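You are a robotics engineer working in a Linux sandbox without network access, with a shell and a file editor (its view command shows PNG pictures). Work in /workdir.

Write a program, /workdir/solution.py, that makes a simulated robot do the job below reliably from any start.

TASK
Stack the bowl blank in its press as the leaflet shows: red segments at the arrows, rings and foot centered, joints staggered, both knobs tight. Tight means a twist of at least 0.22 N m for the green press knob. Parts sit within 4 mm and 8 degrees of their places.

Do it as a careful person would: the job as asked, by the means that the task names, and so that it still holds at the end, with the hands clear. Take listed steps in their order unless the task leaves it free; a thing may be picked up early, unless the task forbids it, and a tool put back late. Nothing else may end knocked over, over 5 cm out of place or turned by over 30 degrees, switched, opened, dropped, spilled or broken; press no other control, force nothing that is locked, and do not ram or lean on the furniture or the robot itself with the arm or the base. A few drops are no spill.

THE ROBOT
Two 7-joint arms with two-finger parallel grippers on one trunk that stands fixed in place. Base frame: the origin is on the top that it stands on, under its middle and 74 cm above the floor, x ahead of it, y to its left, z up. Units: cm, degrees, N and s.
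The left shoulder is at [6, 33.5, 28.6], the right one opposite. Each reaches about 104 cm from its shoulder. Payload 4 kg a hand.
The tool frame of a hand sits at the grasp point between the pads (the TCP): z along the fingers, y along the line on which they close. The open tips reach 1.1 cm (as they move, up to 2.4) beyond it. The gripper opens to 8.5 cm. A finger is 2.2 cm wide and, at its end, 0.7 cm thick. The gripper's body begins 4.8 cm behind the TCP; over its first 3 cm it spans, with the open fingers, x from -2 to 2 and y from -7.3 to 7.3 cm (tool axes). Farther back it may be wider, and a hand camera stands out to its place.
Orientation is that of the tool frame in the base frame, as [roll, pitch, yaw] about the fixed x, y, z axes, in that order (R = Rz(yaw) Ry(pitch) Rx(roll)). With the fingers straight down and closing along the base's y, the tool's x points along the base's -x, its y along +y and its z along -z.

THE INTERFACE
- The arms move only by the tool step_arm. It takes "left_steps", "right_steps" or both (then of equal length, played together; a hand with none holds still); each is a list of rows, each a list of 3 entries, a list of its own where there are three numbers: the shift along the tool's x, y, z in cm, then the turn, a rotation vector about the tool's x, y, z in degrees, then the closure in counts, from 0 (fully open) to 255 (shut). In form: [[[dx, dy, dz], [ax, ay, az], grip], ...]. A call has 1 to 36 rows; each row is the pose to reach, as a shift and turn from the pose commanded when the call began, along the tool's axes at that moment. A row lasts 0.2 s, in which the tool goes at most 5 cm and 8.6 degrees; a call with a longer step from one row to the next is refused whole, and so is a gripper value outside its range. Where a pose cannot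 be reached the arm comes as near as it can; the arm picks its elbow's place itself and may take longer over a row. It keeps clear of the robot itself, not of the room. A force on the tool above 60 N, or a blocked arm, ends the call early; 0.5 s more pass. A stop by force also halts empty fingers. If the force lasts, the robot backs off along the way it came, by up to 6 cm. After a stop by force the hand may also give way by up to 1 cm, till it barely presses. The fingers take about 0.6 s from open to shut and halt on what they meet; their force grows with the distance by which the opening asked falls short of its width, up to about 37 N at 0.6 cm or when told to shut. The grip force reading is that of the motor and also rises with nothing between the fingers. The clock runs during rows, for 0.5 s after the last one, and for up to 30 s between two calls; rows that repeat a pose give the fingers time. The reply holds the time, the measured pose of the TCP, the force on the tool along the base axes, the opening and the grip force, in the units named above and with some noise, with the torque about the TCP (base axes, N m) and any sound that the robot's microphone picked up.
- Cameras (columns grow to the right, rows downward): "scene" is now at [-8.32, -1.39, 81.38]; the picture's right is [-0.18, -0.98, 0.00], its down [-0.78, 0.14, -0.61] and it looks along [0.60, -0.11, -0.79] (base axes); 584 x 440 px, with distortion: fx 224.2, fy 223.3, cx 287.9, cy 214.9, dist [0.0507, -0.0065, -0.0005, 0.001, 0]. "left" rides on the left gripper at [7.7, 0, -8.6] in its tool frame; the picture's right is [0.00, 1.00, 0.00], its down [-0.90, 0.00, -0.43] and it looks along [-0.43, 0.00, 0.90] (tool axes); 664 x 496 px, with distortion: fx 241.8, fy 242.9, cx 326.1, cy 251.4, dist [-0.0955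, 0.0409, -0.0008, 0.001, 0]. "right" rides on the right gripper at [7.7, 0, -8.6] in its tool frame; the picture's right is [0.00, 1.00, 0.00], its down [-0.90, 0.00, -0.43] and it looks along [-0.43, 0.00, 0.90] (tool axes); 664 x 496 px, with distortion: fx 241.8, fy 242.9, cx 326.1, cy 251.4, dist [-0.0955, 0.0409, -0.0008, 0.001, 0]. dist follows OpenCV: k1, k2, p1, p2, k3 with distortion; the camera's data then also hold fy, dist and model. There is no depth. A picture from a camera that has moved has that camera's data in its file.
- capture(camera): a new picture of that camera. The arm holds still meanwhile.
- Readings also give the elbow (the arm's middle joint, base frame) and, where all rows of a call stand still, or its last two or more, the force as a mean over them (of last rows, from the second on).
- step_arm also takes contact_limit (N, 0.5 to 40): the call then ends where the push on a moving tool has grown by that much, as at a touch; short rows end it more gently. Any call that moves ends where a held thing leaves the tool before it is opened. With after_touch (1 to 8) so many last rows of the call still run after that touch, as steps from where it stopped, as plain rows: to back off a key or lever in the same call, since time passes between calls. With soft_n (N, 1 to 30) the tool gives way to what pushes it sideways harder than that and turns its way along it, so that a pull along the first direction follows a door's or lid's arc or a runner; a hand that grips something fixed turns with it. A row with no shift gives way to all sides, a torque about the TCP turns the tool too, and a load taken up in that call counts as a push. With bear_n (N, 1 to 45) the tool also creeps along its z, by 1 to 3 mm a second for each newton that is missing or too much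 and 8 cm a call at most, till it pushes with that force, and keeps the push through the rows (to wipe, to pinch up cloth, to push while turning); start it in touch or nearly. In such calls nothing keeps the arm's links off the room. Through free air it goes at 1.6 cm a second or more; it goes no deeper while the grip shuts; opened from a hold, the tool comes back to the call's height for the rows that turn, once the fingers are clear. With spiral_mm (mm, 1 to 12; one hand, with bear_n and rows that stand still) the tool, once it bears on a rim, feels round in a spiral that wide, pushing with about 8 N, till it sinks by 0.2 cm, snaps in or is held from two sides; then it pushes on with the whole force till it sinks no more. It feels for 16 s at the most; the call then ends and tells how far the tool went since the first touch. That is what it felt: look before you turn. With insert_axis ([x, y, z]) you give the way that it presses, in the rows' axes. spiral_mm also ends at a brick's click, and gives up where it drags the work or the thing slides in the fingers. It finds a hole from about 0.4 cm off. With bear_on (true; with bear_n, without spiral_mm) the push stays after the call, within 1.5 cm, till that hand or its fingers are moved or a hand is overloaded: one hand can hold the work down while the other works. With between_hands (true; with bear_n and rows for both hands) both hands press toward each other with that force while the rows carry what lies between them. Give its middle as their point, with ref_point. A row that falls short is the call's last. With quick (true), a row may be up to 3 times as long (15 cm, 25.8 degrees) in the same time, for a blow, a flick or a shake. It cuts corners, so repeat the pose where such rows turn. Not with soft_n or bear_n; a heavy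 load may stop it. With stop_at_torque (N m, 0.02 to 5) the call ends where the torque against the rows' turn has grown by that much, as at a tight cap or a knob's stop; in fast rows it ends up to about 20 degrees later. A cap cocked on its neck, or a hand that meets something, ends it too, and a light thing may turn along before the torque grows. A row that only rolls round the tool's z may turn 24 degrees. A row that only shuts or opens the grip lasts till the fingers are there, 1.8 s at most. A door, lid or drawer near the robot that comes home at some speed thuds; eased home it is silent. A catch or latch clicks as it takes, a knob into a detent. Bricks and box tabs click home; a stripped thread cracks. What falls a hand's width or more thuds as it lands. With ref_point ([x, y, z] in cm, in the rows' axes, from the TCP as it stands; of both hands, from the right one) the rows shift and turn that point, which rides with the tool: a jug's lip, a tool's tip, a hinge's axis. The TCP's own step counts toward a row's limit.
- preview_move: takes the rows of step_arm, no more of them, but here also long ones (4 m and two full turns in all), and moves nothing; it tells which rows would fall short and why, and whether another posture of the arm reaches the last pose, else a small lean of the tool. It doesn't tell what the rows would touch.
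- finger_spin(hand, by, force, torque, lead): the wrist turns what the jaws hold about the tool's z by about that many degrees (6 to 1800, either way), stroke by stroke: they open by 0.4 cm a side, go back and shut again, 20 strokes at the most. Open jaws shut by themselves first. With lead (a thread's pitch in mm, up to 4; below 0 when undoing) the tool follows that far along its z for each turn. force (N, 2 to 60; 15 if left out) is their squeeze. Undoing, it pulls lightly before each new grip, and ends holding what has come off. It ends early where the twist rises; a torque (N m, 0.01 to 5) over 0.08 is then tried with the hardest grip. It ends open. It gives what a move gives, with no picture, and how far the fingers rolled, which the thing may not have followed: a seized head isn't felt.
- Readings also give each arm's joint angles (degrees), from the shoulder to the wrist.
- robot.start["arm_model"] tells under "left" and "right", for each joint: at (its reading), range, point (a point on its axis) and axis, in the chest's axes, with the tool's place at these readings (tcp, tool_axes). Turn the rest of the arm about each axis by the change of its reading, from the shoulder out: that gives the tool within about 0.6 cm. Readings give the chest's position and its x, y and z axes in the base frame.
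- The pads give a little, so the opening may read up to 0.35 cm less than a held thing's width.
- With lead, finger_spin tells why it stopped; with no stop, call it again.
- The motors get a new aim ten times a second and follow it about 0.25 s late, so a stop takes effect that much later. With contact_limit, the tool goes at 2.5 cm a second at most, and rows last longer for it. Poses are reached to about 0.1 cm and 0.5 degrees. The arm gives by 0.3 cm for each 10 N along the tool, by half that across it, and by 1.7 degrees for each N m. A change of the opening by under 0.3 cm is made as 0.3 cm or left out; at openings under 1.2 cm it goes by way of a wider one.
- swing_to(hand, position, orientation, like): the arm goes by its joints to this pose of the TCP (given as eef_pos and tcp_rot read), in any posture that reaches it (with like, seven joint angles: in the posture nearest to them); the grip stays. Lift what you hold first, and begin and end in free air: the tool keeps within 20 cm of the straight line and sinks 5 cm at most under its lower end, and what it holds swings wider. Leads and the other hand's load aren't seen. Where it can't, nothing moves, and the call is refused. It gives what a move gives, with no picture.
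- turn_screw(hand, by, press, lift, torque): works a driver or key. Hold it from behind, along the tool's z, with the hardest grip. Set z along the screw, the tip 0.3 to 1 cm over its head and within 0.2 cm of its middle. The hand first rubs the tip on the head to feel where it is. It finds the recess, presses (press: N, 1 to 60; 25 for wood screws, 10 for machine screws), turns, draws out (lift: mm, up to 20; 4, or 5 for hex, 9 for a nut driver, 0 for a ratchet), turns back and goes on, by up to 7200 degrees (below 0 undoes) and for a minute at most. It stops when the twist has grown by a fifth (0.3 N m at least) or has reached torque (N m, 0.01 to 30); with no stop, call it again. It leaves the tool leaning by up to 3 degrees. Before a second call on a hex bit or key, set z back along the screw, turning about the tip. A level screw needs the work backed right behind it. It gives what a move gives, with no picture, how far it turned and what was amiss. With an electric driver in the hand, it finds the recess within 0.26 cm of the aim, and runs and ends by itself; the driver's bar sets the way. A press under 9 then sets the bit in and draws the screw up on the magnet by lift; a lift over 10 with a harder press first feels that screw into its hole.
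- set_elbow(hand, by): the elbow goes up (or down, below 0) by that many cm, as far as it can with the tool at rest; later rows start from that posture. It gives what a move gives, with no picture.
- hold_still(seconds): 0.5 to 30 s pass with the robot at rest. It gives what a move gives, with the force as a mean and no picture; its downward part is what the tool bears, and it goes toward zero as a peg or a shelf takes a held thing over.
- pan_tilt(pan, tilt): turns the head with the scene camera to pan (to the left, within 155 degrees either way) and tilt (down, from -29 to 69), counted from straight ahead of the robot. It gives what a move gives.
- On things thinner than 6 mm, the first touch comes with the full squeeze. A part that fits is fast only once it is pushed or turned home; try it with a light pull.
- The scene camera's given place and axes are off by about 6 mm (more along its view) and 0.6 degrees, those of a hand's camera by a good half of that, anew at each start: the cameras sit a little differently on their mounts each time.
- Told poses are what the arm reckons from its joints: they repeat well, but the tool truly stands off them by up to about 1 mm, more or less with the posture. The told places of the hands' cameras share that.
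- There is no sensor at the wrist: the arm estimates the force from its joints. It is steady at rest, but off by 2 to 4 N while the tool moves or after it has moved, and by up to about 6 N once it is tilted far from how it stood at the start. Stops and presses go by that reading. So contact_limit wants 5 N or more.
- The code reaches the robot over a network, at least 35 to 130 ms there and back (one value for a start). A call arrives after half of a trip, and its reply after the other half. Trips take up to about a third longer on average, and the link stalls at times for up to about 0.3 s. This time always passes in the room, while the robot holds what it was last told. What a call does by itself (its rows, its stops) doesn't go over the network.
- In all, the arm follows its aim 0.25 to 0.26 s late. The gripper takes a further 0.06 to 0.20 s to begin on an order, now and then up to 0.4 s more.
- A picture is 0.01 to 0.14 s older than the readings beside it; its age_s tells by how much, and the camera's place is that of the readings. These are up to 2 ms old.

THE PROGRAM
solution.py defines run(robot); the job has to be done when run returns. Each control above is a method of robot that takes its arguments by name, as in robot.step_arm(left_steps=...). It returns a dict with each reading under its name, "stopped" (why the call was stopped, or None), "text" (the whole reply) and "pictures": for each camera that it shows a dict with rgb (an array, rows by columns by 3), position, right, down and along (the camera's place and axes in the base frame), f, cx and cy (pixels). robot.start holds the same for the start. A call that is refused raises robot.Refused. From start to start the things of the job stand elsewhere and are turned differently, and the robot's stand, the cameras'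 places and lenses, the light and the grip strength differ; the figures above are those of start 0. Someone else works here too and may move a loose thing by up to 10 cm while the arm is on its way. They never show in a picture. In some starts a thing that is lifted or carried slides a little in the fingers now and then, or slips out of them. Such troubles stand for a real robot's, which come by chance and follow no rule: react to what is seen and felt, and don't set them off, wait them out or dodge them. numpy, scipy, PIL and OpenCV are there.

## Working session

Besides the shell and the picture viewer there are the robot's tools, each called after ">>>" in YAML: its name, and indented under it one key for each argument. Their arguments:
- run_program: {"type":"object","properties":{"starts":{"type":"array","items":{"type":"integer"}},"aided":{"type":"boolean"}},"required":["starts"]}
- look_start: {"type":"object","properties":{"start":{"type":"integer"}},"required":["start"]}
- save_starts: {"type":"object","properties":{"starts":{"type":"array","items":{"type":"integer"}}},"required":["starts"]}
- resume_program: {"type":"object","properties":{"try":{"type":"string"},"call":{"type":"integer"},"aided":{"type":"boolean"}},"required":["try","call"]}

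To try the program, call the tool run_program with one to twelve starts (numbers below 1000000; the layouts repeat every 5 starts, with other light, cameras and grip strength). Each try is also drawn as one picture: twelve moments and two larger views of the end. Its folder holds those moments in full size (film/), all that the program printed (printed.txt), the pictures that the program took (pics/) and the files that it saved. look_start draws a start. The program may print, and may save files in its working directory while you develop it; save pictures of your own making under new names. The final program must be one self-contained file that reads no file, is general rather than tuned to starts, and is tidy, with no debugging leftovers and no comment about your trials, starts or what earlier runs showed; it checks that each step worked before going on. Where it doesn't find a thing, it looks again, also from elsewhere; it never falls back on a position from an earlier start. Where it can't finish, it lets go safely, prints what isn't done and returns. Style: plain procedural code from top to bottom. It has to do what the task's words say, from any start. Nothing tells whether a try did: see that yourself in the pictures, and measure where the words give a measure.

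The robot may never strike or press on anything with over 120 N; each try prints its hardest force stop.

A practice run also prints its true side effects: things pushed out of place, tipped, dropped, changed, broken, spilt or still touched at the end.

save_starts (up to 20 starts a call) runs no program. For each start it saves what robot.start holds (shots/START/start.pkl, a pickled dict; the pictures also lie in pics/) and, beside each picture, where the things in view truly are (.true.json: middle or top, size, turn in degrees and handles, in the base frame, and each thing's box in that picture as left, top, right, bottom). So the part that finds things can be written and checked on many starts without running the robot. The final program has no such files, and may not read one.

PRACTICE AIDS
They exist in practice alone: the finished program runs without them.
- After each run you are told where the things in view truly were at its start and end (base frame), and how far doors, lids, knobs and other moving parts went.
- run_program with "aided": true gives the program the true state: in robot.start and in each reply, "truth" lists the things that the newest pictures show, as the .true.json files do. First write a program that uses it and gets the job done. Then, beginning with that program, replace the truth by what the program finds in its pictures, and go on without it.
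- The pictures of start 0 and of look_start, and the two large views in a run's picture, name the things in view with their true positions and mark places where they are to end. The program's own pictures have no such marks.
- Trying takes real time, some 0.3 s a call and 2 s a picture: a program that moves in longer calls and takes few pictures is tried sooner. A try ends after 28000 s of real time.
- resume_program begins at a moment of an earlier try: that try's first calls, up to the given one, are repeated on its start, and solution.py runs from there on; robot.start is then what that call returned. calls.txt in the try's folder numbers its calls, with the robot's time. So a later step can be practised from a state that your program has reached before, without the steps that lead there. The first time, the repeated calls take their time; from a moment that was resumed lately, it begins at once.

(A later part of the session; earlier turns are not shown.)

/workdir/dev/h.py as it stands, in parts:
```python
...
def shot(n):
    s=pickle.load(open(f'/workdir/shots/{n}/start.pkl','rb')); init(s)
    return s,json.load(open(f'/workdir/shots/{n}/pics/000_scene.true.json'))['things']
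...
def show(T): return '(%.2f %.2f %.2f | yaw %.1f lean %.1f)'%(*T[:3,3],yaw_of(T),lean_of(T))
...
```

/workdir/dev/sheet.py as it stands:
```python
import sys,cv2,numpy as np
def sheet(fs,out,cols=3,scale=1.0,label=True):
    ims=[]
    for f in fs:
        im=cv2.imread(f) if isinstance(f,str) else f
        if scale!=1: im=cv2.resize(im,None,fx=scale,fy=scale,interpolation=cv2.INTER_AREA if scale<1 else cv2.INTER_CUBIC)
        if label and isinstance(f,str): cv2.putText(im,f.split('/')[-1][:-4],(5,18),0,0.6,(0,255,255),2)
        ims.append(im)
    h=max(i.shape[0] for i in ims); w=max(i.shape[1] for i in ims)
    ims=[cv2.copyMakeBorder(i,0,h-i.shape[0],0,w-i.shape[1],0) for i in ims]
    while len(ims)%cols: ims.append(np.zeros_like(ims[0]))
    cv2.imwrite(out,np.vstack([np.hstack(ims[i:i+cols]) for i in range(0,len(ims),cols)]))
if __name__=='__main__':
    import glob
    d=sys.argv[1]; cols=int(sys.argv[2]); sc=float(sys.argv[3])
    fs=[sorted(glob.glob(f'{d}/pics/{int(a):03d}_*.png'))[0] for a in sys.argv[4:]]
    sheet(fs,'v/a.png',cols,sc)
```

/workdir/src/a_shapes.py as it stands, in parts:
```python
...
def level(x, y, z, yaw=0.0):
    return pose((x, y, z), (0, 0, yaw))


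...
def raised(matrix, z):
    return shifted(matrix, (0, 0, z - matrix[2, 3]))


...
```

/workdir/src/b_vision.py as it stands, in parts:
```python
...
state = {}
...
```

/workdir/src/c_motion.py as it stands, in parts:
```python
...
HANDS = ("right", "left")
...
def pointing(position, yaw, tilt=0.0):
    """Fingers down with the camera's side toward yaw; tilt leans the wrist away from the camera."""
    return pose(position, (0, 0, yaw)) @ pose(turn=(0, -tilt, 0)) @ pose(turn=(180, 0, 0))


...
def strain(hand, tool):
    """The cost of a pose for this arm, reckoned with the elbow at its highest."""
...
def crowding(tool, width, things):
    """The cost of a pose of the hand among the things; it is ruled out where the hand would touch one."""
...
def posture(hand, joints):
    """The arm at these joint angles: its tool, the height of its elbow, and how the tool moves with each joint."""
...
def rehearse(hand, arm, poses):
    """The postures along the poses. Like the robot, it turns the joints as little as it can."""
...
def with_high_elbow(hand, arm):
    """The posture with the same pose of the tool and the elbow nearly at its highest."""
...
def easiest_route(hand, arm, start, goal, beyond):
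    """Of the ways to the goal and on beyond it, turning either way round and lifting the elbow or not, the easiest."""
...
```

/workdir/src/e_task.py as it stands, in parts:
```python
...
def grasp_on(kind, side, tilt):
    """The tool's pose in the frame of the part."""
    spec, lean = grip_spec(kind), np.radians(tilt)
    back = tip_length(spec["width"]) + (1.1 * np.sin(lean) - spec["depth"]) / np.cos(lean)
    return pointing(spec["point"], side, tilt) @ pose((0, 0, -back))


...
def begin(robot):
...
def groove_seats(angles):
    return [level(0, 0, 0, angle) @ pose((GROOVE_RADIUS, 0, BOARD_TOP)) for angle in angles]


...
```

```bash
cd /workdir; cat src/d_find.py src/z_debug.py; cat dev/simplan.py dev/h.py dev/build.py
```

```text
# ---------------------------------------------------------------- finding the things

GOOD_FIT = 0.85
FLOORS = (MAT_TOP, 0, BOARD_TOP, FENCE_TOP)


def stacked():
    return [(kind, state["press"] @ place) for kind, place in state["stack"]]


def surroundings(without=None):
    parts = [(part["kind"], part["pose"]) for part in state["loose"] if part is not without]
    return [("press", state["press"])] + stacked() + parts


def loose(kind):
    return [part for part in state["loose"] if part["kind"] == kind]


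def overlapping(kind, place, other_kind, other_place):
    for (a, at), (b, bt) in (((kind, place), (other_kind, other_place)), ((other_kind, other_place), (kind, place))):
        core = np.vstack([SHAPES[a]["face"] * (1, 1, share) for share in (0.3, 0.6, 0.9)])
        points = mapped(inverse(bt) @ at, core)
        if any(((points @ planes[:, :3].T + planes[:, 3]).max(1) < 0).any() for planes in SHAPES[b]["solids"]):
            return True
    return False


def views_over(spots, height=TRAVEL_Z + 2, turns=(0, 120, -120)):
    """New views, two from each pose: over each spot in turn, and then again with the camera on another side."""
    for turn, spot in itertools.product(turns, spots):
        options = []
        for hand, extra_turn, tilt in itertools.product(HANDS, (0, 30, -30), (20, 10, 35)):
            tool = pointing((*spot[:2], height), bearing(hand, pointing(spot, 0)) + turn + extra_turn, tilt)
            cost = strain(hand, tool) + 3 * (hand in state["parked"]) + 0.01 * abs(extra_turn) + 0.02 * abs(tilt - 20)
            options.append((cost, hand, tool))
        for cost, hand, tool in sorted(options, key=lambda option: option[0])[:4]:
            if cost > 8:
                break
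            make_room(hand)
            if reach_costs(hand, [tool])[0] < RULED_OUT and travel(hand, tool):
                look(hand)
                move(hand, tool @ pose((0, 6, 0)))
                look(hand)
                yield state["views"][-2:]
                break


def spot_in(view):
    """Where the view's middle meets the bench."""
    camera = camera_of(view)
    return camera[:3, 3] + camera[:3, 2] * camera[2, 3] / max(-camera[2, 2], 0.5)


def find_press():
    """The pose of the press, from the first views or else from new ones over the bench."""
    ahead = [np.array([45, y, 0]) for y in (0, -25, 25)]
    for views in itertools.chain([state["views"][::-1]], views_over(ahead, 36, (0, 90))):
        for view in views:
            fits = [fit("press", guess, [view], np.array([2, 2, 1, 1, 1, 20]))
                    for guess in candidates(view, "press", 0, spot_in(view), 40, 4)]
            place, share = max(fits, key=lambda f: f[1], default=(None, 0))
            if share > 0.8:
                return level(*place[:2, 3], 0, yaw_of(place))
    raise RuntimeError("the press was not found")


def calibrate_hand(hand):
    """Views the empty press from several sides to learn the camera's mount and its colour cast."""
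    make_room(hand)
    for _ in range(3):
        centre, views = state["press"][:3, 3], []
        along = bearing(hand, pointing(centre, 0))
        order = np.sign(wrapped(heading(state["aim"][hand]) - along))
        for turn, tilt in ((110, 0), (40, 30), (-40, 0), (-110, 30)):
            if travel(hand, pointing((*centre[:2], TRAVEL_Z), along + order * turn, tilt)):
                views.append(look(hand))
        press, share = calibrate(views, state["press"]) if len(views) > 2 else (None, 0)
        log("calibrated", hand, show(press), share, state["mount"][hand][:3, 3], turn_of(state["mount"][hand]))  #D
        if share > GOOD_FIT:
            red, blue, green = SHAPES["press"]["colour"]
            colours = [colour_at(view, mapped(press, SHAPES["press"]["face"])) for view in views]
            state["press"], state["tint"][hand] = press, np.nanmedian(colours, 0) - (red, blue, np.log(green + 4))
            return
        log("NOTE calibration again")  #D
        state["mount"][hand], state["views"] = np.eye(4), views
        state["press"] = find_press()
    raise RuntimeError("the press could not be measured")


def arrow_angles(views):
    """The directions of the three arrows, in the frame of the press."""
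    def redness(angle):
        points = mapped(state["press"] @ level(0, 0, FENCE_TOP, angle), [(3.1, 0.3, 0), (3.1, -0.3, 0), (3.8, 0, 0)])
        colours = np.array([colour_at(view, points) for view in views])
        return np.nanmean(colours[:, 0] + 0.5 * colours[:, 1])

    scores = np.array([redness(angle) for angle in range(0, 360, 30)])
    first = int(np.argmax(scores.reshape(3, 4).min(0)))
    log("arrows", scores, first * 30)  #D
    if not scores[first::4].min() > np.median(scores) + 0.1:
        raise RuntimeError("the arrows of the press were not seen")
    return 30 * first + np.array([0, 120, 240])


def colour_suits(kind, place, views, others=()):
    """Whether the views show the colour of this kind at the place, and not rather that of another wood."""
    colours = np.array([colour_at(view, mapped(place, SHAPES[kind]["face"]), others) for view in views])
    colours = colours[np.isfinite(colours).all(1)]
    rivals = SEGMENTS if kind in SEGMENTS else [kind]
    return (len(colours) > 0 and np.median(colour_miss(kind, colours)) < 4.5
            and min(rivals, key=lambda rival: (colour_miss(rival, colours) ** 2).sum()) == kind)


def settled(place):
    """A fitted pose set level and onto the nearest floor."""
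    floor = min(FLOORS, key=lambda z: abs(z - place[2, 3]))
    return level(*place[:2, 3], floor if abs(floor - place[2, 3]) < 0.3 else place[2, 3], yaw_of(place))


def borne_out(kind, place, others):
    """How well the latest views, taken from different places, agree on a part. Gives that and its best pose."""
    outline = mapped(place, SHAPES[kind]["outline"][:, :3])
    witnesses = [view for view in state["views"] if in_sight(view, outline, others).mean() > 0.6]
    checks = [(view, *fit(kind, place, [view], np.array([0.2, 0.2, 0.1, 0.3, 0.3, 2]), others, NEAR)) for view in witnesses]
    agreeing = [(view, at) for view, at, share in checks if share > GOOD_FIT]
    views = [view for view, _ in agreeing]
    if not any(apart(camera_of(views[0]), camera_of(view)) > 4 for view in views) or not colour_suits(kind, place, views, others):
        return 0, place
    log("   checks", kind, show(place), np.array([c[2] for c in checks]))  #D
    return np.mean([share for *_, share in checks]), min(agreeing, key=lambda a: apart(camera_of(a[0]), place))[1]


def discover(view, kind, floors=FLOORS[:1]):
    """Adds the parts of a kind that the view shows, and other views bear out, to the loose ones."""
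    def free(place):
        return not any(overlapping(kind, place, *thing) for thing in surroundings())

    fixed = [("press", state["press"])] + stacked()
    guesses = [guess for floor in floors
               for guess in candidates(view, kind, floor, spot_in(view), 40, 14 if kind in SEGMENTS else 4)]
    fits = [fit(kind, guess, [view], others=fixed, reaches=NEAR) for guess in guesses if free(guess)]
    finds = [borne_out(kind, place, fixed) for place, share in fits if share > GOOD_FIT - 0.07]
    for share, place in sorted(finds, key=lambda find: -find[0]):
        if share > GOOD_FIT and free(place):
            state["loose"].append(dict(kind=kind, pose=settled(place), balked=set()))
            log("found", kind, show(place), "%.2f" % share)  #D


def recall(kind, wanted):
    """Looks for parts of a kind in the latest views, until enough are known."""
    for view in state["views"][::-1]:
        if len(loose(kind)) < wanted:
            discover(view, kind)


def survey(kind, wanted):
    """Looks for parts of a kind until enough are known: in the latest views, then from over the places of the work."""
    recall(kind, wanted)
    alike, known = ([part["pose"][:3, 3] for part in parts] for parts in (loose(kind), state["loose"]))
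    spots = []
    for spot in state["last seen"].get(kind, []) + alike + [state["press"][:3, 3]] + state["origins"][::-1] + known:
        if all(np.linalg.norm((spot - other)[:2]) > 14 for other in spots):
            spots.append(spot)
    tour = views_over(spots)
    while len(loose(kind)) < wanted and (views := next(tour, None)):
        discover(views[0], kind, FLOORS)


def refit_press(view, held=()):
    """Updates the pose of the press from the view. Gives the pose as this very view has it, or None."""
    def fitted(guess):
        others = [(kind, guess @ place) for kind, place in state["stack"]] + list(held)
        return fit("press", guess, [view], np.array([1, 1, 0.1, 0.3, 0.3, 5]), others)

    press, share = fitted(state["press"])
    log("press", show(press), "%.2f" % share)  #D
    if share < 0.6:
        guesses = candidates(view, "press", 0, state["press"][:3, 3], 14, 6)
        turns = [wrapped(yaw_of(guess) - yaw_of(state["press"]), 180) for guess in guesses]
        fits = [fitted(level(*guess[:3, 3], yaw_of(state["press"]) + turn)) for guess, turn in zip(guesses, turns)]
        press, share = max(fits + [(press, share)], key=lambda f: f[1])
        log("NOTE press again", show(press), "%.2f" % share)  #D
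        if share < 0.6:
            return None
    state["press"] = level(*press[:2, 3], 0, yaw_of(press))
    return press


np.set_printoptions(suppress=True, precision=2, linewidth=250)
def log(*a):
    with open("log.txt", "a") as f: print("[%s %.0fs]" % (state.get("calls", 0), state["readings"].get("time", 0)), *a, file=f)
    if str(a[0])[:4] in ("PLAC", "NOTE"): print(*a)
def show(T): return None if T is None else '(%.2f %.2f %.2f | yaw %.1f lean %.1f)' % (*T[:3, 3], yaw_of(T), lean_of(T))
def extra(reply):
    return " | ".join(l for l in reply["text"].split("\n") if l and not l.startswith(("time", "left_", "right_", "chest", "head")) and "joints allow" not in l)
def checkpoint():
    import pickle
    pickle.dump({k: v for k, v in state.items() if k not in ("robot", "views", "readings")}, open("state_%03d.pkl" % state["calls"], "wb"))
def keep_view(view):
    import pickle
    with open("views.pkl", "ab") as f: pickle.dump(dict({k: v for k, v in view.items() if k != "image"}, call=state["calls"], mount=state["mount"][view["hand"]], tint=state["tint"][view["hand"]], press=state.get("press"), stack=list(state["stack"]), held={h: dict(v) for h, v in state["held"].items()}, loose=[(p["kind"], p["pose"]) for p in state["loose"]]), f)
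from h import *
import h, sys
n=int(sys.argv[1]); seed=int(sys.argv[2]); rng=np.random.default_rng(seed); quiet=len(sys.argv)>3
s,t=shot(n)
class R:
    class Refused(Exception): pass
    start=s
    def __init__(self): self.q={k:np.array(s[k+'_joint angles'],float) for k in HANDS}; self.worst=[]
    def rep(self,text=''):
        r=dict(stopped=None,text=text)
        for k in HANDS:
            a=posture(k,self.q[k]); r[k+'_joint angles']=self.q[k]; r[k+'_eef_pos']=a['tool'][:3,3]; r[k+'_tcp_rot']=Rotation.from_matrix(a['tool'][:3,:3]).as_euler('xyz',degrees=True); r[k+'_elbow']=np.array([0,0,a['elbow']]); r[k+'_contact_force']=np.zeros(3); r[k+'_width']=state['opening'][k]
        return r
    def step_arm(self,**kw):
        for k in HANDS:
            if k+'_steps' in kw:
                P=[state['aim'][k]@pose(r[0],r[1]) for r in kw[k+'_steps']]
                path=rehearse(k,posture(k,self.q[k]),P+[P[-1]]); self.q[k]=path[-1]['joints']
                self.worst.append((max(discomfort(k,a) for a in path),min(a['elbow'] for a in path)))
        return self.rep()
    def set_elbow(self,hand,by): self.q[hand]=with_high_elbow(hand,posture(hand,self.q[hand]))['joints']; return self.rep()
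    def preview_move(self,**kw): return dict(text='')
    def swing_to(self,hand,position,like,orientation):
        print('SWING',hand,self.q[hand].round())
        T=pose(position); T[:3,:3]=Rotation.from_euler('xyz',orientation,degrees=True).as_matrix()
        self.q[hand]=rehearse(hand,posture(hand,np.array(like,float)),[T]*6)[-1]['joints']; return self.rep()
def log(*a):
    if str(a[0])[:4] in(('NOTE',) if quiet else ('PLAN','  no','NOTE')): print(*a)
h.log=log; h.extra=lambda r:''
r=R(); begin(r); state['readings'].update(r.rep()); [forget_aim(k) for k in HANDS]
names={'large glued ring':'large ring','small glued ring':'small ring','bowl foot':'foot'}
for x in t:
    k=names.get(x['name'],x['name'])
    if k=='bowl press': state['press']=level(*x['centre'][:2],0,x['yaw'])
lg=open(glob.glob(f'/workdir/runs/016_start{ {0:4,1:1,2:2,3:3,4:4}[n%5] }/log.txt')[0]).read()
import re
for m in re.finditer(r'found ([a-z ]+) \(([-\d.]+) ([-\d.]+) [-\d.]+ \| yaw ([-\d.]+)',lg):
    k=m[1]; P=level(float(m[2]),float(m[3]),0.9,float(m[4]))
    if len(loose(k))<PARTS[k] and abs(P[1,3]-8)>2 and not any(overlapping(k,P,*th) for th in surroundings()): state['loose'].append(dict(kind=k,pose=P,balked=set()))
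if seed:
    for part in rng.choice(state['loose'],4):
        for _ in range(20):
            P=nudged(part['pose'],np.r_[rng.uniform(-7,7,2),0,0,0,rng.uniform(-180,180) if seed>100 else rng.uniform(-10,10)])
            if all(apart(P,q)>(5 if k in SEGMENTS else 9 if k!='press' else 17) for k,q in surroundings(part)) and np.hypot(P[0,3]-6,P[1,3]+33)>10.5: part['pose']=P; break
arrows=np.array([30,150,270]); t0=time.time()
for kind, seats in (("red segment", groove_seats(arrows)),("dark segment", groove_seats(arrows + 60)),("pale segment", groove_seats(np.r_[arrows + 30, arrows + 90])),("large ring", [level(0, 0, 4.3, 15)]),("small ring", [level(0, 0, 6.1)]),("foot", [level(0, 0, 7.9)]),("bar", [level(0, 0, 10.7)]),("knob", [level(x, 0, 12.9) for x in (-ROD_X, ROD_X)])):
    while seats and loose(kind):
        job=plan(kind,seats,1.4) or plan(kind,seats,0.7)
        if not job: print('NO PLAN',kind,[show(p['pose']) for p in loose(kind)]); break
        hand=job['hand']; g=job['part']['pose']@job['grasp']; travel(hand,shifted(g,(0,0,4)),g); move(hand,g); q1=r.q[hand].round()
        state['loose']=[p for p in state['loose'] if p is not job['part']]
        g=state['press']@job['seat']@job['grasp']; travel(hand,raised(g,21),g); move(hand,g)
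        if not quiet: print('      ',q1,r.q[hand].round())
        move(hand,shifted(g,(0,0,4.5)))
        state['stack'].append((kind,job['seat'])); seats.pop(job['index'])
w=np.array(r.worst); print(n,seed,'worst',w[:,0].max().round(1),'lowest elbow',w[:,1].min().round(1),'placed',len(state['stack']),'t',round(time.time()-t0))
import sys,glob,json,pickle,time,importlib,os
sys.path.insert(0,'/workdir/dev'); sys.path.insert(0,'/workdir')
import numpy as np, cv2
np.set_printoptions(suppress=True,precision=2,linewidth=200)
exec(''.join(open(f).read() for f in sorted(glob.glob('/workdir/src/[a-e]_*.py'))))
from sheet import sheet
from cam import load
def init(start):
    state.clear(); state.update({'camera on tool':{},'mount':{h:np.eye(4) for h in('left','right')},'tint':{h:np.zeros(3) for h in('left','right')}})
    for h in ('left','right'):
        T=pose(start[h+'_eef_pos']); T[:3,:3]=Rotation.from_euler('xyz',start[h+'_tcp_rot'],degrees=True).as_matrix()
        state['camera on tool'][h]=inverse(T)@make_view(h,start['pictures'][h],8.5)['told']
def shot(n):
    s=pickle.load(open(f'/workdir/shots/{n}/start.pkl','rb')); init(s)
    return s,json.load(open(f'/workdir/shots/{n}/pics/000_scene.true.json'))['things']
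def V(run,n,width=8.5):
    f=glob.glob(f'/workdir/runs/{run:03d}_*/pics/{n:03d}_*.png')[0]
    return make_view(f.split('_')[-1][:-4],load(f),width)
def log(*a): print(*a)
def draw(view,items,sc=2,others=(),hand=False,crop=None,held=False):
    im=cv2.resize(np.clip(view['image'][...,::-1],0,255).astype(np.uint8),None,fx=sc,fy=sc,interpolation=cv2.INTER_CUBIC)
    P=[]
    for kind,place in items:
        e=visible_edges(view,kind,place,others); uv=project(view,mapped(place,e[:,:3])); P.append(uv)
        for q in (uv+0.5)*sc-0.5: cv2.circle(im,tuple((q*16).astype(int).tolist()),int(12+3*sc),(255,0,255) if kind!='red segment' else (255,255,0),-1,cv2.LINE_AA,4)
    if hand:
        for c in hand_corners(view['width'])[:-2]:
            uv=project(view,mapped(view['tool'],c)); cv2.polylines(im,[cv2.convexHull(((uv+.5)*sc).astype(np.int32))],True,(0,255,0),1)
    if crop and P and len(np.vstack(P)):
        P=np.vstack(P); lo=np.maximum((P.min(0)-crop)*sc,0).astype(int); hi=((P.max(0)+crop)*sc).astype(int); im=im[lo[1]:hi[1],lo[0]:hi[0]]
    return im
def show(T): return '(%.2f %.2f %.2f | yaw %.1f lean %.1f)'%(*T[:3,3],yaw_of(T),lean_of(T))
SH=[0,1,2,3,4,6,7,8,9,10,11,12,13,14,17,18,19]
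import glob,sys,re
final=len(sys.argv)>1 and sys.argv[1]=='final'
s=''.join(open(f).read() for f in sorted(glob.glob('/workdir/src/[a-e]_*.py')))
if final: s=''.join(l for l in s.splitlines(True) if not l.rstrip().endswith('#D'))
else: s+=open('/workdir/src/z_debug.py').read()
for f in sys.argv[1:]:
    if f.endswith('.py'): s+='\n\n'+open(f).read()
compile(s,'solution.py','exec'); open('/workdir/solution.py','w').write(s); print(len(s.splitlines()),'lines')
```

```bash
cd /workdir; cat src/b_vision.py
```

```text
# ---------------------------------------------------------------- seeing

# What the program knows as it goes; run() fills it.
state = {}


def make_view(hand, picture, width):
    told = pose(picture["position"])
    told[:3, :3] = Rotation.from_matrix(np.array([picture[axis] for axis in ("right", "down", "along")]).T).as_matrix()
    return dict(hand=hand, told=told, image=np.asarray(picture["rgb"], np.float32), width=round(width, 1),
                lens=(picture["f"], picture.get("fy", picture["f"]), picture["cx"], picture["cy"]),
                dist=picture.get("dist", np.zeros(5)), tool=told @ inverse(state["camera on tool"].get(hand, np.eye(4))))


def camera_of(view):
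    return view["told"] @ state["mount"][view["hand"]]


def project(view, points, camera=None):
    """Pixels of points in the base frame; points outside the field of view land far off the picture."""
    camera = camera_of(view) if camera is None else camera
    local = (points - camera[:3, 3]) @ camera[:3, :3]
    depth = np.maximum(local[..., 2], 1e-3)
    x, y = np.clip(local[..., 0] / depth, -3, 3), np.clip(local[..., 1] / depth, -3, 3)
    k1, k2, p1, p2, k3 = view["dist"]
    r2 = x * x + y * y
    radial = 1 + np.minimum(r2, 4) * (k1 + np.minimum(r2, 4) * (k2 + np.minimum(r2, 4) * k3))
    fx, fy, cx, cy = view["lens"]
    return np.stack([fx * (x * radial + 2 * p1 * x * y + p2 * (r2 + 2 * x * x)) + cx,
                     fy * (y * radial + 2 * p2 * x * y + p1 * (r2 + 2 * y * y)) + cy], -1)


def sample(image, pixels):
    pixels = np.asarray(pixels, np.float32)
    return cv2.remap(image, pixels[..., 0], pixels[..., 1], cv2.INTER_CUBIC, borderMode=cv2.BORDER_REPLICATE)


def shadowed(points, eye, place, solids, grow):
    """Which points the solids at this place hide from the eye."""
    to_local = inverse(place)
    points, eye = mapped(to_local, points), mapped(to_local, eye)
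    result = np.zeros(len(points), bool)
    for planes in solids:
        start = points @ planes[:, :3].T + planes[:, 3] - grow
        rate = eye @ planes[:, :3].T + planes[:, 3] - grow - start
        cross = -start / np.where(np.abs(rate) < 1e-9, 1e-9, rate)
        result |= np.where(rate < 0, cross, 0).max(1).clip(0) < np.where(rate >= 0, cross, 1).min(1).clip(None, 1)
    return result


def in_sight(view, points, others=()):
    """Which points are in the picture and hidden neither by the hand nor by the other things."""
    pixels = project(view, points)
    height, width = view["image"].shape[:2]
    seen = (pixels > 5).all(1) & (pixels < (width - 6, height - 6)).all(1)
    eye = camera_of(view)[:3, 3]
    blockers = [(view["tool"], hand_solids(view["width"])[:-1], 0.15)]
    blockers += [(place, SHAPES[kind]["solids"], 0.08) for kind, place in others]
    for place, solids, grow in blockers:
        seen[seen] = ~shadowed(points[seen], eye, place, solids, grow)
    return seen


def visible_edges(view, kind, place, others=()):
    """The edge samples of a thing that the view should show. A wall seen very flat shows only its far edge."""
    edges, eye = SHAPES[kind]["edges"], camera_of(view)[:3, 3]
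    sight = mapped(inverse(place), eye) - edges[:, :3]
    distance = np.linalg.norm(sight, axis=1)
    facing = (sight * edges[:, 6:9]).sum(1) / distance
    wall_pixels = facing * np.abs(edges[:, 9] * sight[:, 2]) / distance ** 2 * view["lens"][0]
    shown = np.where(edges[:, 9] * sight[:, 2] > 0, facing > 0, (wall_pixels <= 0) | (wall_pixels > 2))
    edges = edges[shown & (np.abs((sight * edges[:, 3:6]).sum(1)) < 0.93 * distance)]
    points = mapped(place, edges[:, :3])
    return edges[in_sight(view, points, others) & ~shadowed(points, eye, place, SHAPES[kind]["solids"], -0.02)]


def match_edges(view, place, edges, reach):
    """For edge samples: the model point, the nearby edge pixel across it, and the edge's normal."""
    if not len(edges):
        return np.zeros((0, 3)), np.zeros((0, 2)), np.zeros((0, 2))
    pixels = project(view, mapped(place, edges[:, :3]))
    along = project(view, mapped(place, edges[:, :3] + 0.01 * edges[:, 3:6])) - pixels
    along /= np.linalg.norm(along, axis=1)[:, None] + 1e-12
    across = along[:, ::-1] * (1, -1)
    steps = np.arange(-reach - 1, reach + 1.01, 0.25)
    profile = sum(sample(view["image"], (pixels + side * along)[:, None] + steps[:, None] * across[:, None])
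                  for side in (-1, 0, 1)) / 3
    slope, steps = np.linalg.norm(profile[:, 4:] - profile[:, :-4], axis=2), steps[3:-3]
    before, here, after = slope[:, :-2], slope[:, 1:-1], slope[:, 2:]
    worth = np.where((here >= before) & (here > after), np.sqrt(here) * np.exp(-1.4 * (steps / reach) ** 2), 0)
    rows, best = np.arange(len(edges)), worth.argmax(1)
    before, here, after = before[rows, best], here[rows, best], after[rows, best]
    offset = steps[best] + 0.125 * (before - after) / np.minimum(before - 2 * here + after, -1e-6)
    found = (worth.max(1) > 0) & (here > 5)
    return edges[found, :3], (pixels + offset[:, None] * across)[found], across[found]


def edge_errors(view, place, matches, camera=None):
    points, pixels, across = matches
    return ((project(view, mapped(place, points), camera) - pixels) * across).sum(1)


def improved(errors, values, slack, reach):
    """A few robust Gauss-Newton steps; the values are drawn toward zero as their slack tells."""
    for _ in range(3):
        now = errors(values)
        slopes = np.array([errors(values + 1e-3 * step) - now for step in np.eye(len(values))]).T / 1e-3
        weighted = slopes.T / (1 + (now / max(0.3, reach / 4)) ** 2)
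        values = values - np.linalg.solve(weighted @ slopes + np.diag(slack ** -2.0), weighted @ now + values / slack ** 2)
    return values


RESTING = np.array([2, 2, 0.1, 0.3, 0.3, 20])
NEAR, FAR = (3, 2, 1.5), (6, 4, 3, 2, 1.5)


def fit(kind, place, views, slack=RESTING, others=(), reaches=FAR):
    """Fits a thing's edges to the views. Gives its pose and the share of its edges that were found.

    The slack tells how far it may shift along and turn about its own axes.
    """
    def moved(change):
        return place @ pose(change[:3], change[3:])

    values = np.zeros(6)
    for reach in reaches:
        edges = [visible_edges(view, kind, moved(values), others) for view in views]
        matches = [match_edges(view, moved(values), rows, reach) for view, rows in zip(views, edges)]

        def errors(trial):
            return np.concatenate([edge_errors(view, moved(trial), m) for view, m in zip(views, matches)])

        values = improved(errors, values, slack, reach)
    expected = max(sum(len(rows) for rows in edges), 0.2 * len(SHAPES[kind]["edges"]))
    tolerance = max(0.7, 0.06 * views[0]["lens"][0] / apart(camera_of(views[0]), place))
    return moved(values), (np.abs(errors(values)) < tolerance).sum() / expected


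def support(kind, place, views, others=(), reach=3):
    """A quick score of a pose: how near the edges in the views lie to those of the thing."""
    total, count = 0, 0
    for view in views:
        edges = visible_edges(view, kind, place, others)
        errors = edge_errors(view, place, match_edges(view, place, edges, reach))
        total, count = total + np.exp(-(errors / (0.6 * reach)) ** 2).sum(), count + len(edges)
    return total / max(count, 0.2 * len(SHAPES[kind]["edges"]))


def best_fit(kind, guesses, views, slack, others=(), count=6):
    """Fits the most promising of many guesses and gives the best."""
    ranked = sorted(guesses, key=lambda guess: -support(kind, guess, views, others))
    return max((fit(kind, guess, views, slack, others, (4,) + NEAR) for guess in ranked[:count]), key=lambda f: f[1])


def calibrate(views, press):
    """Finds how the camera of these views sits on its mount, together with the pose of the press."""
    hand = views[0]["hand"]
    slack = np.array([0.5] * 6 + [2, 2, 0.03, 0.03, 0.03, 5] + [0.03] * 6 * len(views))
    values = np.zeros(len(slack))
    for reach in (10, 8, 6, 5, 4, 3, 2, 1.5, 1.5):
        now = nudged(press, values[6:12])
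        matches = [match_edges(view, now, visible_edges(view, "press", now), reach) for view in views]

        def errors(trial):
            mount, place = pose(trial[:3], trial[3:6]), nudged(press, trial[6:12])
            return np.concatenate([edge_errors(view, place, m, nudged(view["told"] @ mount, wobble))
                                   for view, m, wobble in zip(views, matches, trial[12:].reshape(-1, 6))])

        values = improved(errors, values, slack, reach)
        state["mount"][hand] = pose(values[:3], values[3:6])
    return nudged(press, values[6:12]), (np.abs(errors(values)) < 0.7).mean()


def shade(rgb):
    logs = np.log(np.maximum(rgb, 0) + 4)
    return np.stack([logs[..., 0] - logs[..., 1], logs[..., 2] - logs[..., 1], logs[..., 1]], -1)


def colour_at(view, points, others=()):
    points = points[in_sight(view, points, others)]
    if not len(points):
        return np.full(3, np.nan)
    return np.median(shade(sample(cv2.blur(view["image"], (3, 3)), project(view, points)[None])[0]), 0) - state["tint"][view["hand"]]


def colour_miss(kind, colour):
    """How far a colour is from that of the kind, in steps of its usual spread. Glare bleaches it."""
    red, blue, green = SHAPES[kind]["colour"]
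    brighter = colour[..., 2] - np.log(green + 4)
    fade, vivid = np.exp(-0.85 * np.maximum(brighter, 0)), np.hypot(red, blue)
    return np.sqrt(((colour[..., 0] - red * fade) / (0.035 + 0.09 * vivid)) ** 2
                   + ((colour[..., 1] - blue * fade) / (0.05 + 0.1 * vivid)) ** 2 + (brighter / 0.3) ** 2)


def candidates(view, kind, floor, centre, radius, count):
    """Level poses of a kind on this floor whose outline and colour match the view best."""
    shape, cell = SHAPES[kind], 0.15
    outline, face = shape["outline"], shape["face"]
    border = int(np.linalg.norm(outline[:, :2], axis=1).max() / cell) + 2
    size = 2 * int(radius / cell) + 1
    line = (np.arange(size + 2 * border) - border - size // 2) * cell
    xs, ys = np.meshgrid(centre[0] + line, centre[1] + line, indexing="ij")
    ground = np.stack([xs, ys, np.full(xs.shape, floor + outline[0, 2])], -1)
    plan = cv2.GaussianBlur(sample(view["image"], project(view, ground)), (0, 0), 0.8)
    coarse = ground[::4, ::4]
    seen = in_sight(view, coarse.reshape(-1, 3)).reshape(coarse.shape[:2])
    seen = cv2.erode(seen.repeat(4, 0).repeat(4, 1).astype(np.uint8), np.ones((7, 7)))[:len(xs), :len(xs)] > 0
    d_x, d_y = np.gradient(plan, axis=(0, 1))
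    edge_maps = []
    for angle in np.arange(12) * np.pi / 12:
        across = np.linalg.norm(np.sin(angle) * d_x - np.cos(angle) * d_y, axis=2)
        along = np.linalg.norm(np.cos(angle) * d_x + np.sin(angle) * d_y, axis=2)
        strength = np.maximum(across - along, 0)
        edge_maps.append(np.where(seen, strength / (strength + 6), 0.25).astype(np.float32))
    miss = colour_miss(kind, shade(plan) - state["tint"][view["hand"]])
    colour_map = np.where(seen, 1 / (1 + (miss / 3.5) ** 4), 0.3).astype(np.float32)

    def window(image, point):
        i, j = np.round(point[:2] / cell).astype(int) + border
        return image[i:i + size, j:j + size]

    best, best_yaw = np.zeros((size, size), np.float32), np.zeros((size, size))
    for yaw in np.arange(0, shape["period"], shape["yaw_step"]):
        turn = level(0, 0, 0, yaw)
        bins = np.round((np.degrees(np.arctan2(outline[:, 4], outline[:, 3])) + yaw) / 15).astype(int) % 12
        score = sum(window(edge_maps[b], point) for b, point in zip(bins, mapped(turn, outline[:, :3]))) / len(outline)
        score *= sum(window(colour_map, point) for point in mapped(turn, face)) / len(face)
        best_yaw[score > best] = yaw
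        best = np.maximum(best, score)
    found = []
    while len(found) < count and best.max() > 0.2:
        i, j = np.unravel_index(best.argmax(), best.shape)
        found.append(level(xs[i + border, j + border], ys[i + border, j + border], floor, best_yaw[i, j]))
        cv2.circle(best, (int(j), int(i)), int(1.5 / cell), 0, -1)
    return found
```

```bash
cd /workdir/dev; time python3 simplan.py 1 0 2>&1 | cut -c1-170 | head -90
```

```text
  no red segment (22.77 -25.61 0.90 | yaw 135.3 lean 0.0) seat 150 ('left', 90, 30) cost 1.4 1.6 route 0.9 260.1
PLAN red segment (27.71 -11.50 0.90 | yaw 136.1 lean 0.0) seat 150 ('left', 90, 10) cost 0.1 1.7 route 0.2 0.2
       [ 49.  44. -13.  99.  -1.  36.  76.] [ 41.  33.  -2. 120. -14.  19.  47.]
PLAN red segment (32.27 -25.43 0.90 | yaw -47.2 lean 0.0) seat 30 ('left', -90, 30) cost 0.3 2.0 route 0.9 4.4
       [ 42.  61. -19.  68. -17.  51.  97.] [ 52.  35.  16. 138.  -6. -20. -16.]
PLAN red segment (22.77 -25.61 0.90 | yaw 135.3 lean 0.0) seat -90 ('left', 90, 30) cost 1.5 0.1 route 2.2 2.6
       [ 45.  56. -25.  84. -15.  36.  88.] [  67.   50.   14.   89.   25.   50. -118.]
PLAN dark segment (18.13 -20.89 0.90 | yaw 138.3 lean 0.0) seat -30 ('left', -90, 0) cost 1.0 0.2 route 0.2 0.9
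       [  77.   49.    1.   83.   -1.   48. -125.] [ 20.  46. -22.  94.  22.  45.  25.]
PLAN dark segment (32.40 -16.20 0.90 | yaw 138.2 lean 0.0) seat -150 ('left', 90, 0) cost 0.1 0.1 route 1.0 0.5
       [ 51.  52. -19.  81.  20.  51.  56.] [ 49.  42.   3.  98.  -3.  41. -27.]
PLAN dark segment (27.46 -30.30 0.90 | yaw 131.4 lean 0.0) seat 90 ('left', 90, 30) cost 0.7 0.2 route 1.9 0.5
       [ 54.  61.  -7.  64. -30.  54.  99.] [ 15.  43.  -4. 107. -30.  50. 143.]
  no pale segment (13.49 -25.61 0.90 | yaw -48.7 lean 0.0) seat -0 ('left', -90, 40) cost 5.1 5.6 route 1.6 224.1
  no pale segment (18.06 -30.27 0.90 | yaw -41.2 lean 0.0) seat 180 ('right', -90, 40) cost 7.4 2.9 route 116.9 105.3
  no pale segment (13.49 -25.61 0.90 | yaw -48.7 lean 0.0) seat 180 ('right', -90, 40) cost 9.8 2.9 route 116.6 4.4
PLAN pale segment (13.49 -25.61 0.90 | yaw -48.7 lean 0.0) seat 60 ('left', 90, 0) cost 6.4 0.1 route 1.0 1.0
       [  91.   54.   17.   74.  -17.   55. -112.] [ 21.  37. -19. 113.  21.  33. 114.]
PLAN pale segment (18.06 -30.27 0.90 | yaw -41.2 lean 0.0) seat -0 ('left', -90, 40) cost 4.0 5.6 route 1.4 7.3
       [ 43.  61. -33.  85. -22.  27.  93.] [-17.  58. -54. 138. -28. -41.  70.]
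  no pale segment (22.86 -35.01 0.90 | yaw -42.5 lean 0.0) seat 180 ('right', -90, 40) cost 2.9 2.9 route 6.4 127.9
  no pale segment (37.02 -20.84 0.90 | yaw 138.3 lean 0.0) seat 180 ('right', 90, 40) cost 2.9 2.7 route 4.2 106.7
  no pale segment (22.86 -35.01 0.90 | yaw -42.5 lean 0.0) seat 180 ('left', -90, 40) cost 1.0 61.8 route 6.7 111.6
PLAN pale segment (27.66 -20.88 0.90 | yaw -46.8 lean 0.0) seat -120 ('left', -90, 20) cost 0.2 0.2 route 2.7 0.9
       [ 40.  56. -33.  83.  10.  42.  71.] [ 29.  53. -13.  76.  -5.  64. 133.]
  no pale segment (22.86 -35.01 0.90 | yaw -42.5 lean 0.0) seat 180 ('right', -90, 40) cost 2.9 2.9 route 6.4 127.9
PLAN pale segment (22.86 -35.01 0.90 | yaw -42.5 lean 0.0) seat -60 ('left', -90, 20) cost 4.9 0.1 route 2.1 0.4
       [ 65.  62.  -8.  57. -14.  53.  72.] [ 21.  44.  -7.  96. -24.  39. 101.]
  no pale segment (37.02 -20.84 0.90 | yaw 138.3 lean 0.0) seat 180 ('right', 90, 40) cost 2.9 2.7 route 4.2 106.7
PLAN pale segment (37.02 -20.84 0.90 | yaw 138.3 lean 0.0) seat 120 ('right', -90, 0) cost 0.1 0.2 route 1.6 1.3
       [  6.  34. -21. 127.  29.  24.  -2.] [ 46.  42. -11.  98.  11.  41.   9.]
NO PLAN pale segment ['(22.98 -16.22 0.90 | yaw -44.6 lean 0.0)']
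PLAN large ring (67.87 14.56 0.90 | yaw 106.4 lean 0.0) seat 75 ('left', -90, 10) cost 0.0 0.0 route 0.9 0.9
       [ 29.  53.  27.  80. -24.  43. -14.] [ 55.  32.  14. 118.   4.  28. -74.]
PLAN small ring (56.18 25.68 0.90 | yaw 115.4 lean 0.0) seat 60 ('left', -90, 10) cost 0.0 0.0 route 0.2 0.2
       [ 17.  40.  14. 109.  -9.  24. -25.] [ 51.  30.  11. 116.   5.  29. -57.]
PLAN foot (19.91 -6.63 0.90 | yaw 3.4 lean 0.0) seat -30 ('left', 0, 10) cost 0.0 0.0 route 0.1 0.1
       [ 82.  37.   6. 114.  13.  29. -92.] [ 53.  30.  10. 107.   5.  38. -61.]
PLAN bar (72.20 29.66 0.90 | yaw -43.8 lean 0.0) seat 0 ('left', 0, 25) cost 0.1 0.1 route 0.4 0.9
       [-16.  56. -18.  79.  -9.  31.  58.] [  74.   35.   26.  102.   14.   49. -104.]
PLAN knob (7.66 -19.00 0.90 | yaw 44.3 lean 0.0) seat 0 ('left', 0, 0) cost 3.3 0.9 route 0.4 0.2
       [  95.   47.   11.   91.  -12.   44. -123.] [ 66.  29.  16.  98. -10.  54. -88.]
PLAN knob (13.06 -13.48 0.90 | yaw 45.1 lean 0.0) seat 0 ('left', 0, 0) cost 0.0 0.5 route 0.2 0.4
       [  89.   42.   11.  102.  -12.   38. -115.] [ 40.  33.  21.  92. -13.  57. -57.]
1 0 worst 106.2 lowest elbow 48.3 placed 17 t 14
real	0m15.180s
user	0m15.172s
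sys	0m0.135s
```

```bash
cd /workdir/dev; cat > k6.py <<'E'
from h import *
import h
s,t=shot(1)
class R: start=s
begin(R)
for x in t:
    if x['name']=='bowl press': state['press']=level(*x['centre'][:2],0,x['yaw'])
print(show(state['press']))
for hand in HANDS:
  for ang in (0,180):
    for side in (90,-90):
      for tilt in (35,40,45,50):
        seat=groove_seats([ang])[0]; g=state['press']@seat@grasp_on('pale segment',side,tilt)
        sh=state['shoulder'][hand]
        T=pointing((sh[0]+40,sh[1]*0.5,25),0)
        arm=with_high_elbow(hand,rehearse(hand,posture(hand,np.array([0,20,0,80,0,80,0.])),[T]*8)[-1])
        w=easiest_route(hand,arm,T,raised(g,20),g)
        print(hand,ang,side,tilt,'crowd %.1f strain %.1f route %.1f'%(crowding(g,3.2,[('press',state['press'])]),strain(hand,g),w['cost']),w['end']['joints'].round(),round(w['end']['elbow']),w['pause'],round(w['turn']))
E
python3 k6.py
```

```text
(40.80 3.50 0.00 | yaw 42.0 lean 0.0)
right 0 90 35 crowd 3.6 strain 0.0 route 1.7 [ 23.  57.  -8.  75. -31.  61. 122.] 51 27 132
right 0 90 40 crowd 2.6 strain 0.0 route 1.8 [ 22.  59.  -6.  73. -36.  65. 127.] 50 28 132
right 0 90 45 crowd 1.6 strain 0.0 route 2.8 [ 21.  62.  -5.  72. -41.  70. 131.] 49 29 132
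right 0 90 50 crowd 0.5 strain 0.0 route 4.4 [ 19.  64.  -6.  70. -43.  73. 133.] 47 29 132
right 0 -90 35 crowd 3.6 strain 0.0 route 0.7 [  69.   59.   12.   69.   25.   67. -123.] 50 None -48
right 0 -90 40 crowd 2.6 strain 0.0 route 2.1 [  71.   62.   12.   66.   27.   71. -125.] 48 None -48
right 0 -90 45 crowd 1.6 strain 0.2 route 3.7 [  73.   65.   13.   64.   30.   74. -127.] 46 None -48
right 0 -90 50 crowd 0.5 strain 0.5 route 5.4 [  75.   68.   14.   61.   32.   78. -129.] 44 None -48
right 180 90 35 crowd 3.6 strain 0.0 route 0.7 [  76.   48.   12.   98.   28.   54. -136.] 57 None -48
right 180 90 40 crowd 2.6 strain 0.0 route 0.7 [  79.   51.   12.   96.   30.   58. -139.] 55 None -48
right 180 90 45 crowd 1.6 strain 0.0 route 0.8 [  81.   54.   13.   94.   32.   62. -142.] 53 None -48
right 180 90 50 crowd 0.5 strain 0.0 route 0.9 [  83.   57.   14.   91.   33.   66. -144.] 51 None -48
right 180 -90 35 crowd 3.6 strain 0.0 route 2.1 [ -7.  58. -50. 103.  10.  41.  95.] 51 None 132
right 180 -90 40 crowd 2.6 strain 0.0 route 2.3 [ 13.  49. -11. 102. -38.  51. 140.] 56 26 132
right 180 -90 45 crowd 1.6 strain 0.0 route 2.5 [ 13.  52.  -8. 101. -42.  57. 146.] 55 27 132
right 180 -90 50 crowd 0.5 strain 0.0 route 2.6 [ 11.  55.  -9.  99. -44.  60. 149.] 53 27 132
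left 0 90 35 crowd 3.6 strain 2.9 route 5.1 [  47.   66.   27.   57.  -13.   95. -157.] 46 None 132
left 0 90 40 crowd 2.6 strain 5.0 route 108.9 [  46.   70.   26.   49.  -12.  102. -158.] 43 None 132
left 0 90 45 crowd 1.6 strain 7.1 route 214.9 [  45.   75.   27.   40.  -12.  111. -159.] 39 None 132
left 0 90 50 crowd 0.5 strain 109.4 route 221.2 [  43.   81.   27.   30.  -12.  120. -160.] 35 None 132
left 0 -90 35 crowd 3.6 strain 1.3 route 3.5 [  3.  41. -26. 135.  -1. -24.  31.] 61 None -48
left 0 -90 40 crowd 2.6 strain 2.2 route 4.7 [  0.  45. -27. 139.   3. -35.  30.] 59 None -48
left 0 -90 45 crowd 1.6 strain 2.9 route 5.7 [  2.  48. -22. 142.  11. -47.  26.] 57 None -48
left 0 -90 50 crowd 0.5 strain 103.5 route 206.6 [  5.  52. -14. 145.  20. -60.  21.] 55 None -48
left 180 90 35 crowd 3.6 strain 2.4 route 6.6 [ 75.  41.  37. 142.  32. -39. -37.] 60 None -48
left 180 90 40 crowd 2.6 strain 103.3 route 207.6 [ 72.  45.  33. 146.  22. -51. -29.] 58 None -48
left 180 90 45 crowd 1.6 strain 104.2 route 242.7 [  77.   54.   41.  150. -157.   67. -214.] 53 None 312
left 180 90 50 crowd 0.5 strain 104.8 route 229.0 [  25.   62.  -36.  152.  164.   82. -150.] 48 None -48
left 180 -90 35 crowd 3.6 strain 3.1 route 8.2 [  58.   64.   22.   61.  -16.   94. -169.] 47 None 132
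left 180 -90 40 crowd 2.6 strain 4.8 route 111.3 [  57.   68.   23.   54.  -16.  101. -170.] 44 None 132
left 180 -90 45 crowd 1.6 strain 6.9 route 116.2 [  56.   73.   23.   46.  -16.  109. -170.] 41 None 132
left 180 -90 50 crowd 0.5 strain 109.1 route 222.4 [  54.   78.   22.   36.  -17.  118. -172.] 37 None 132
```

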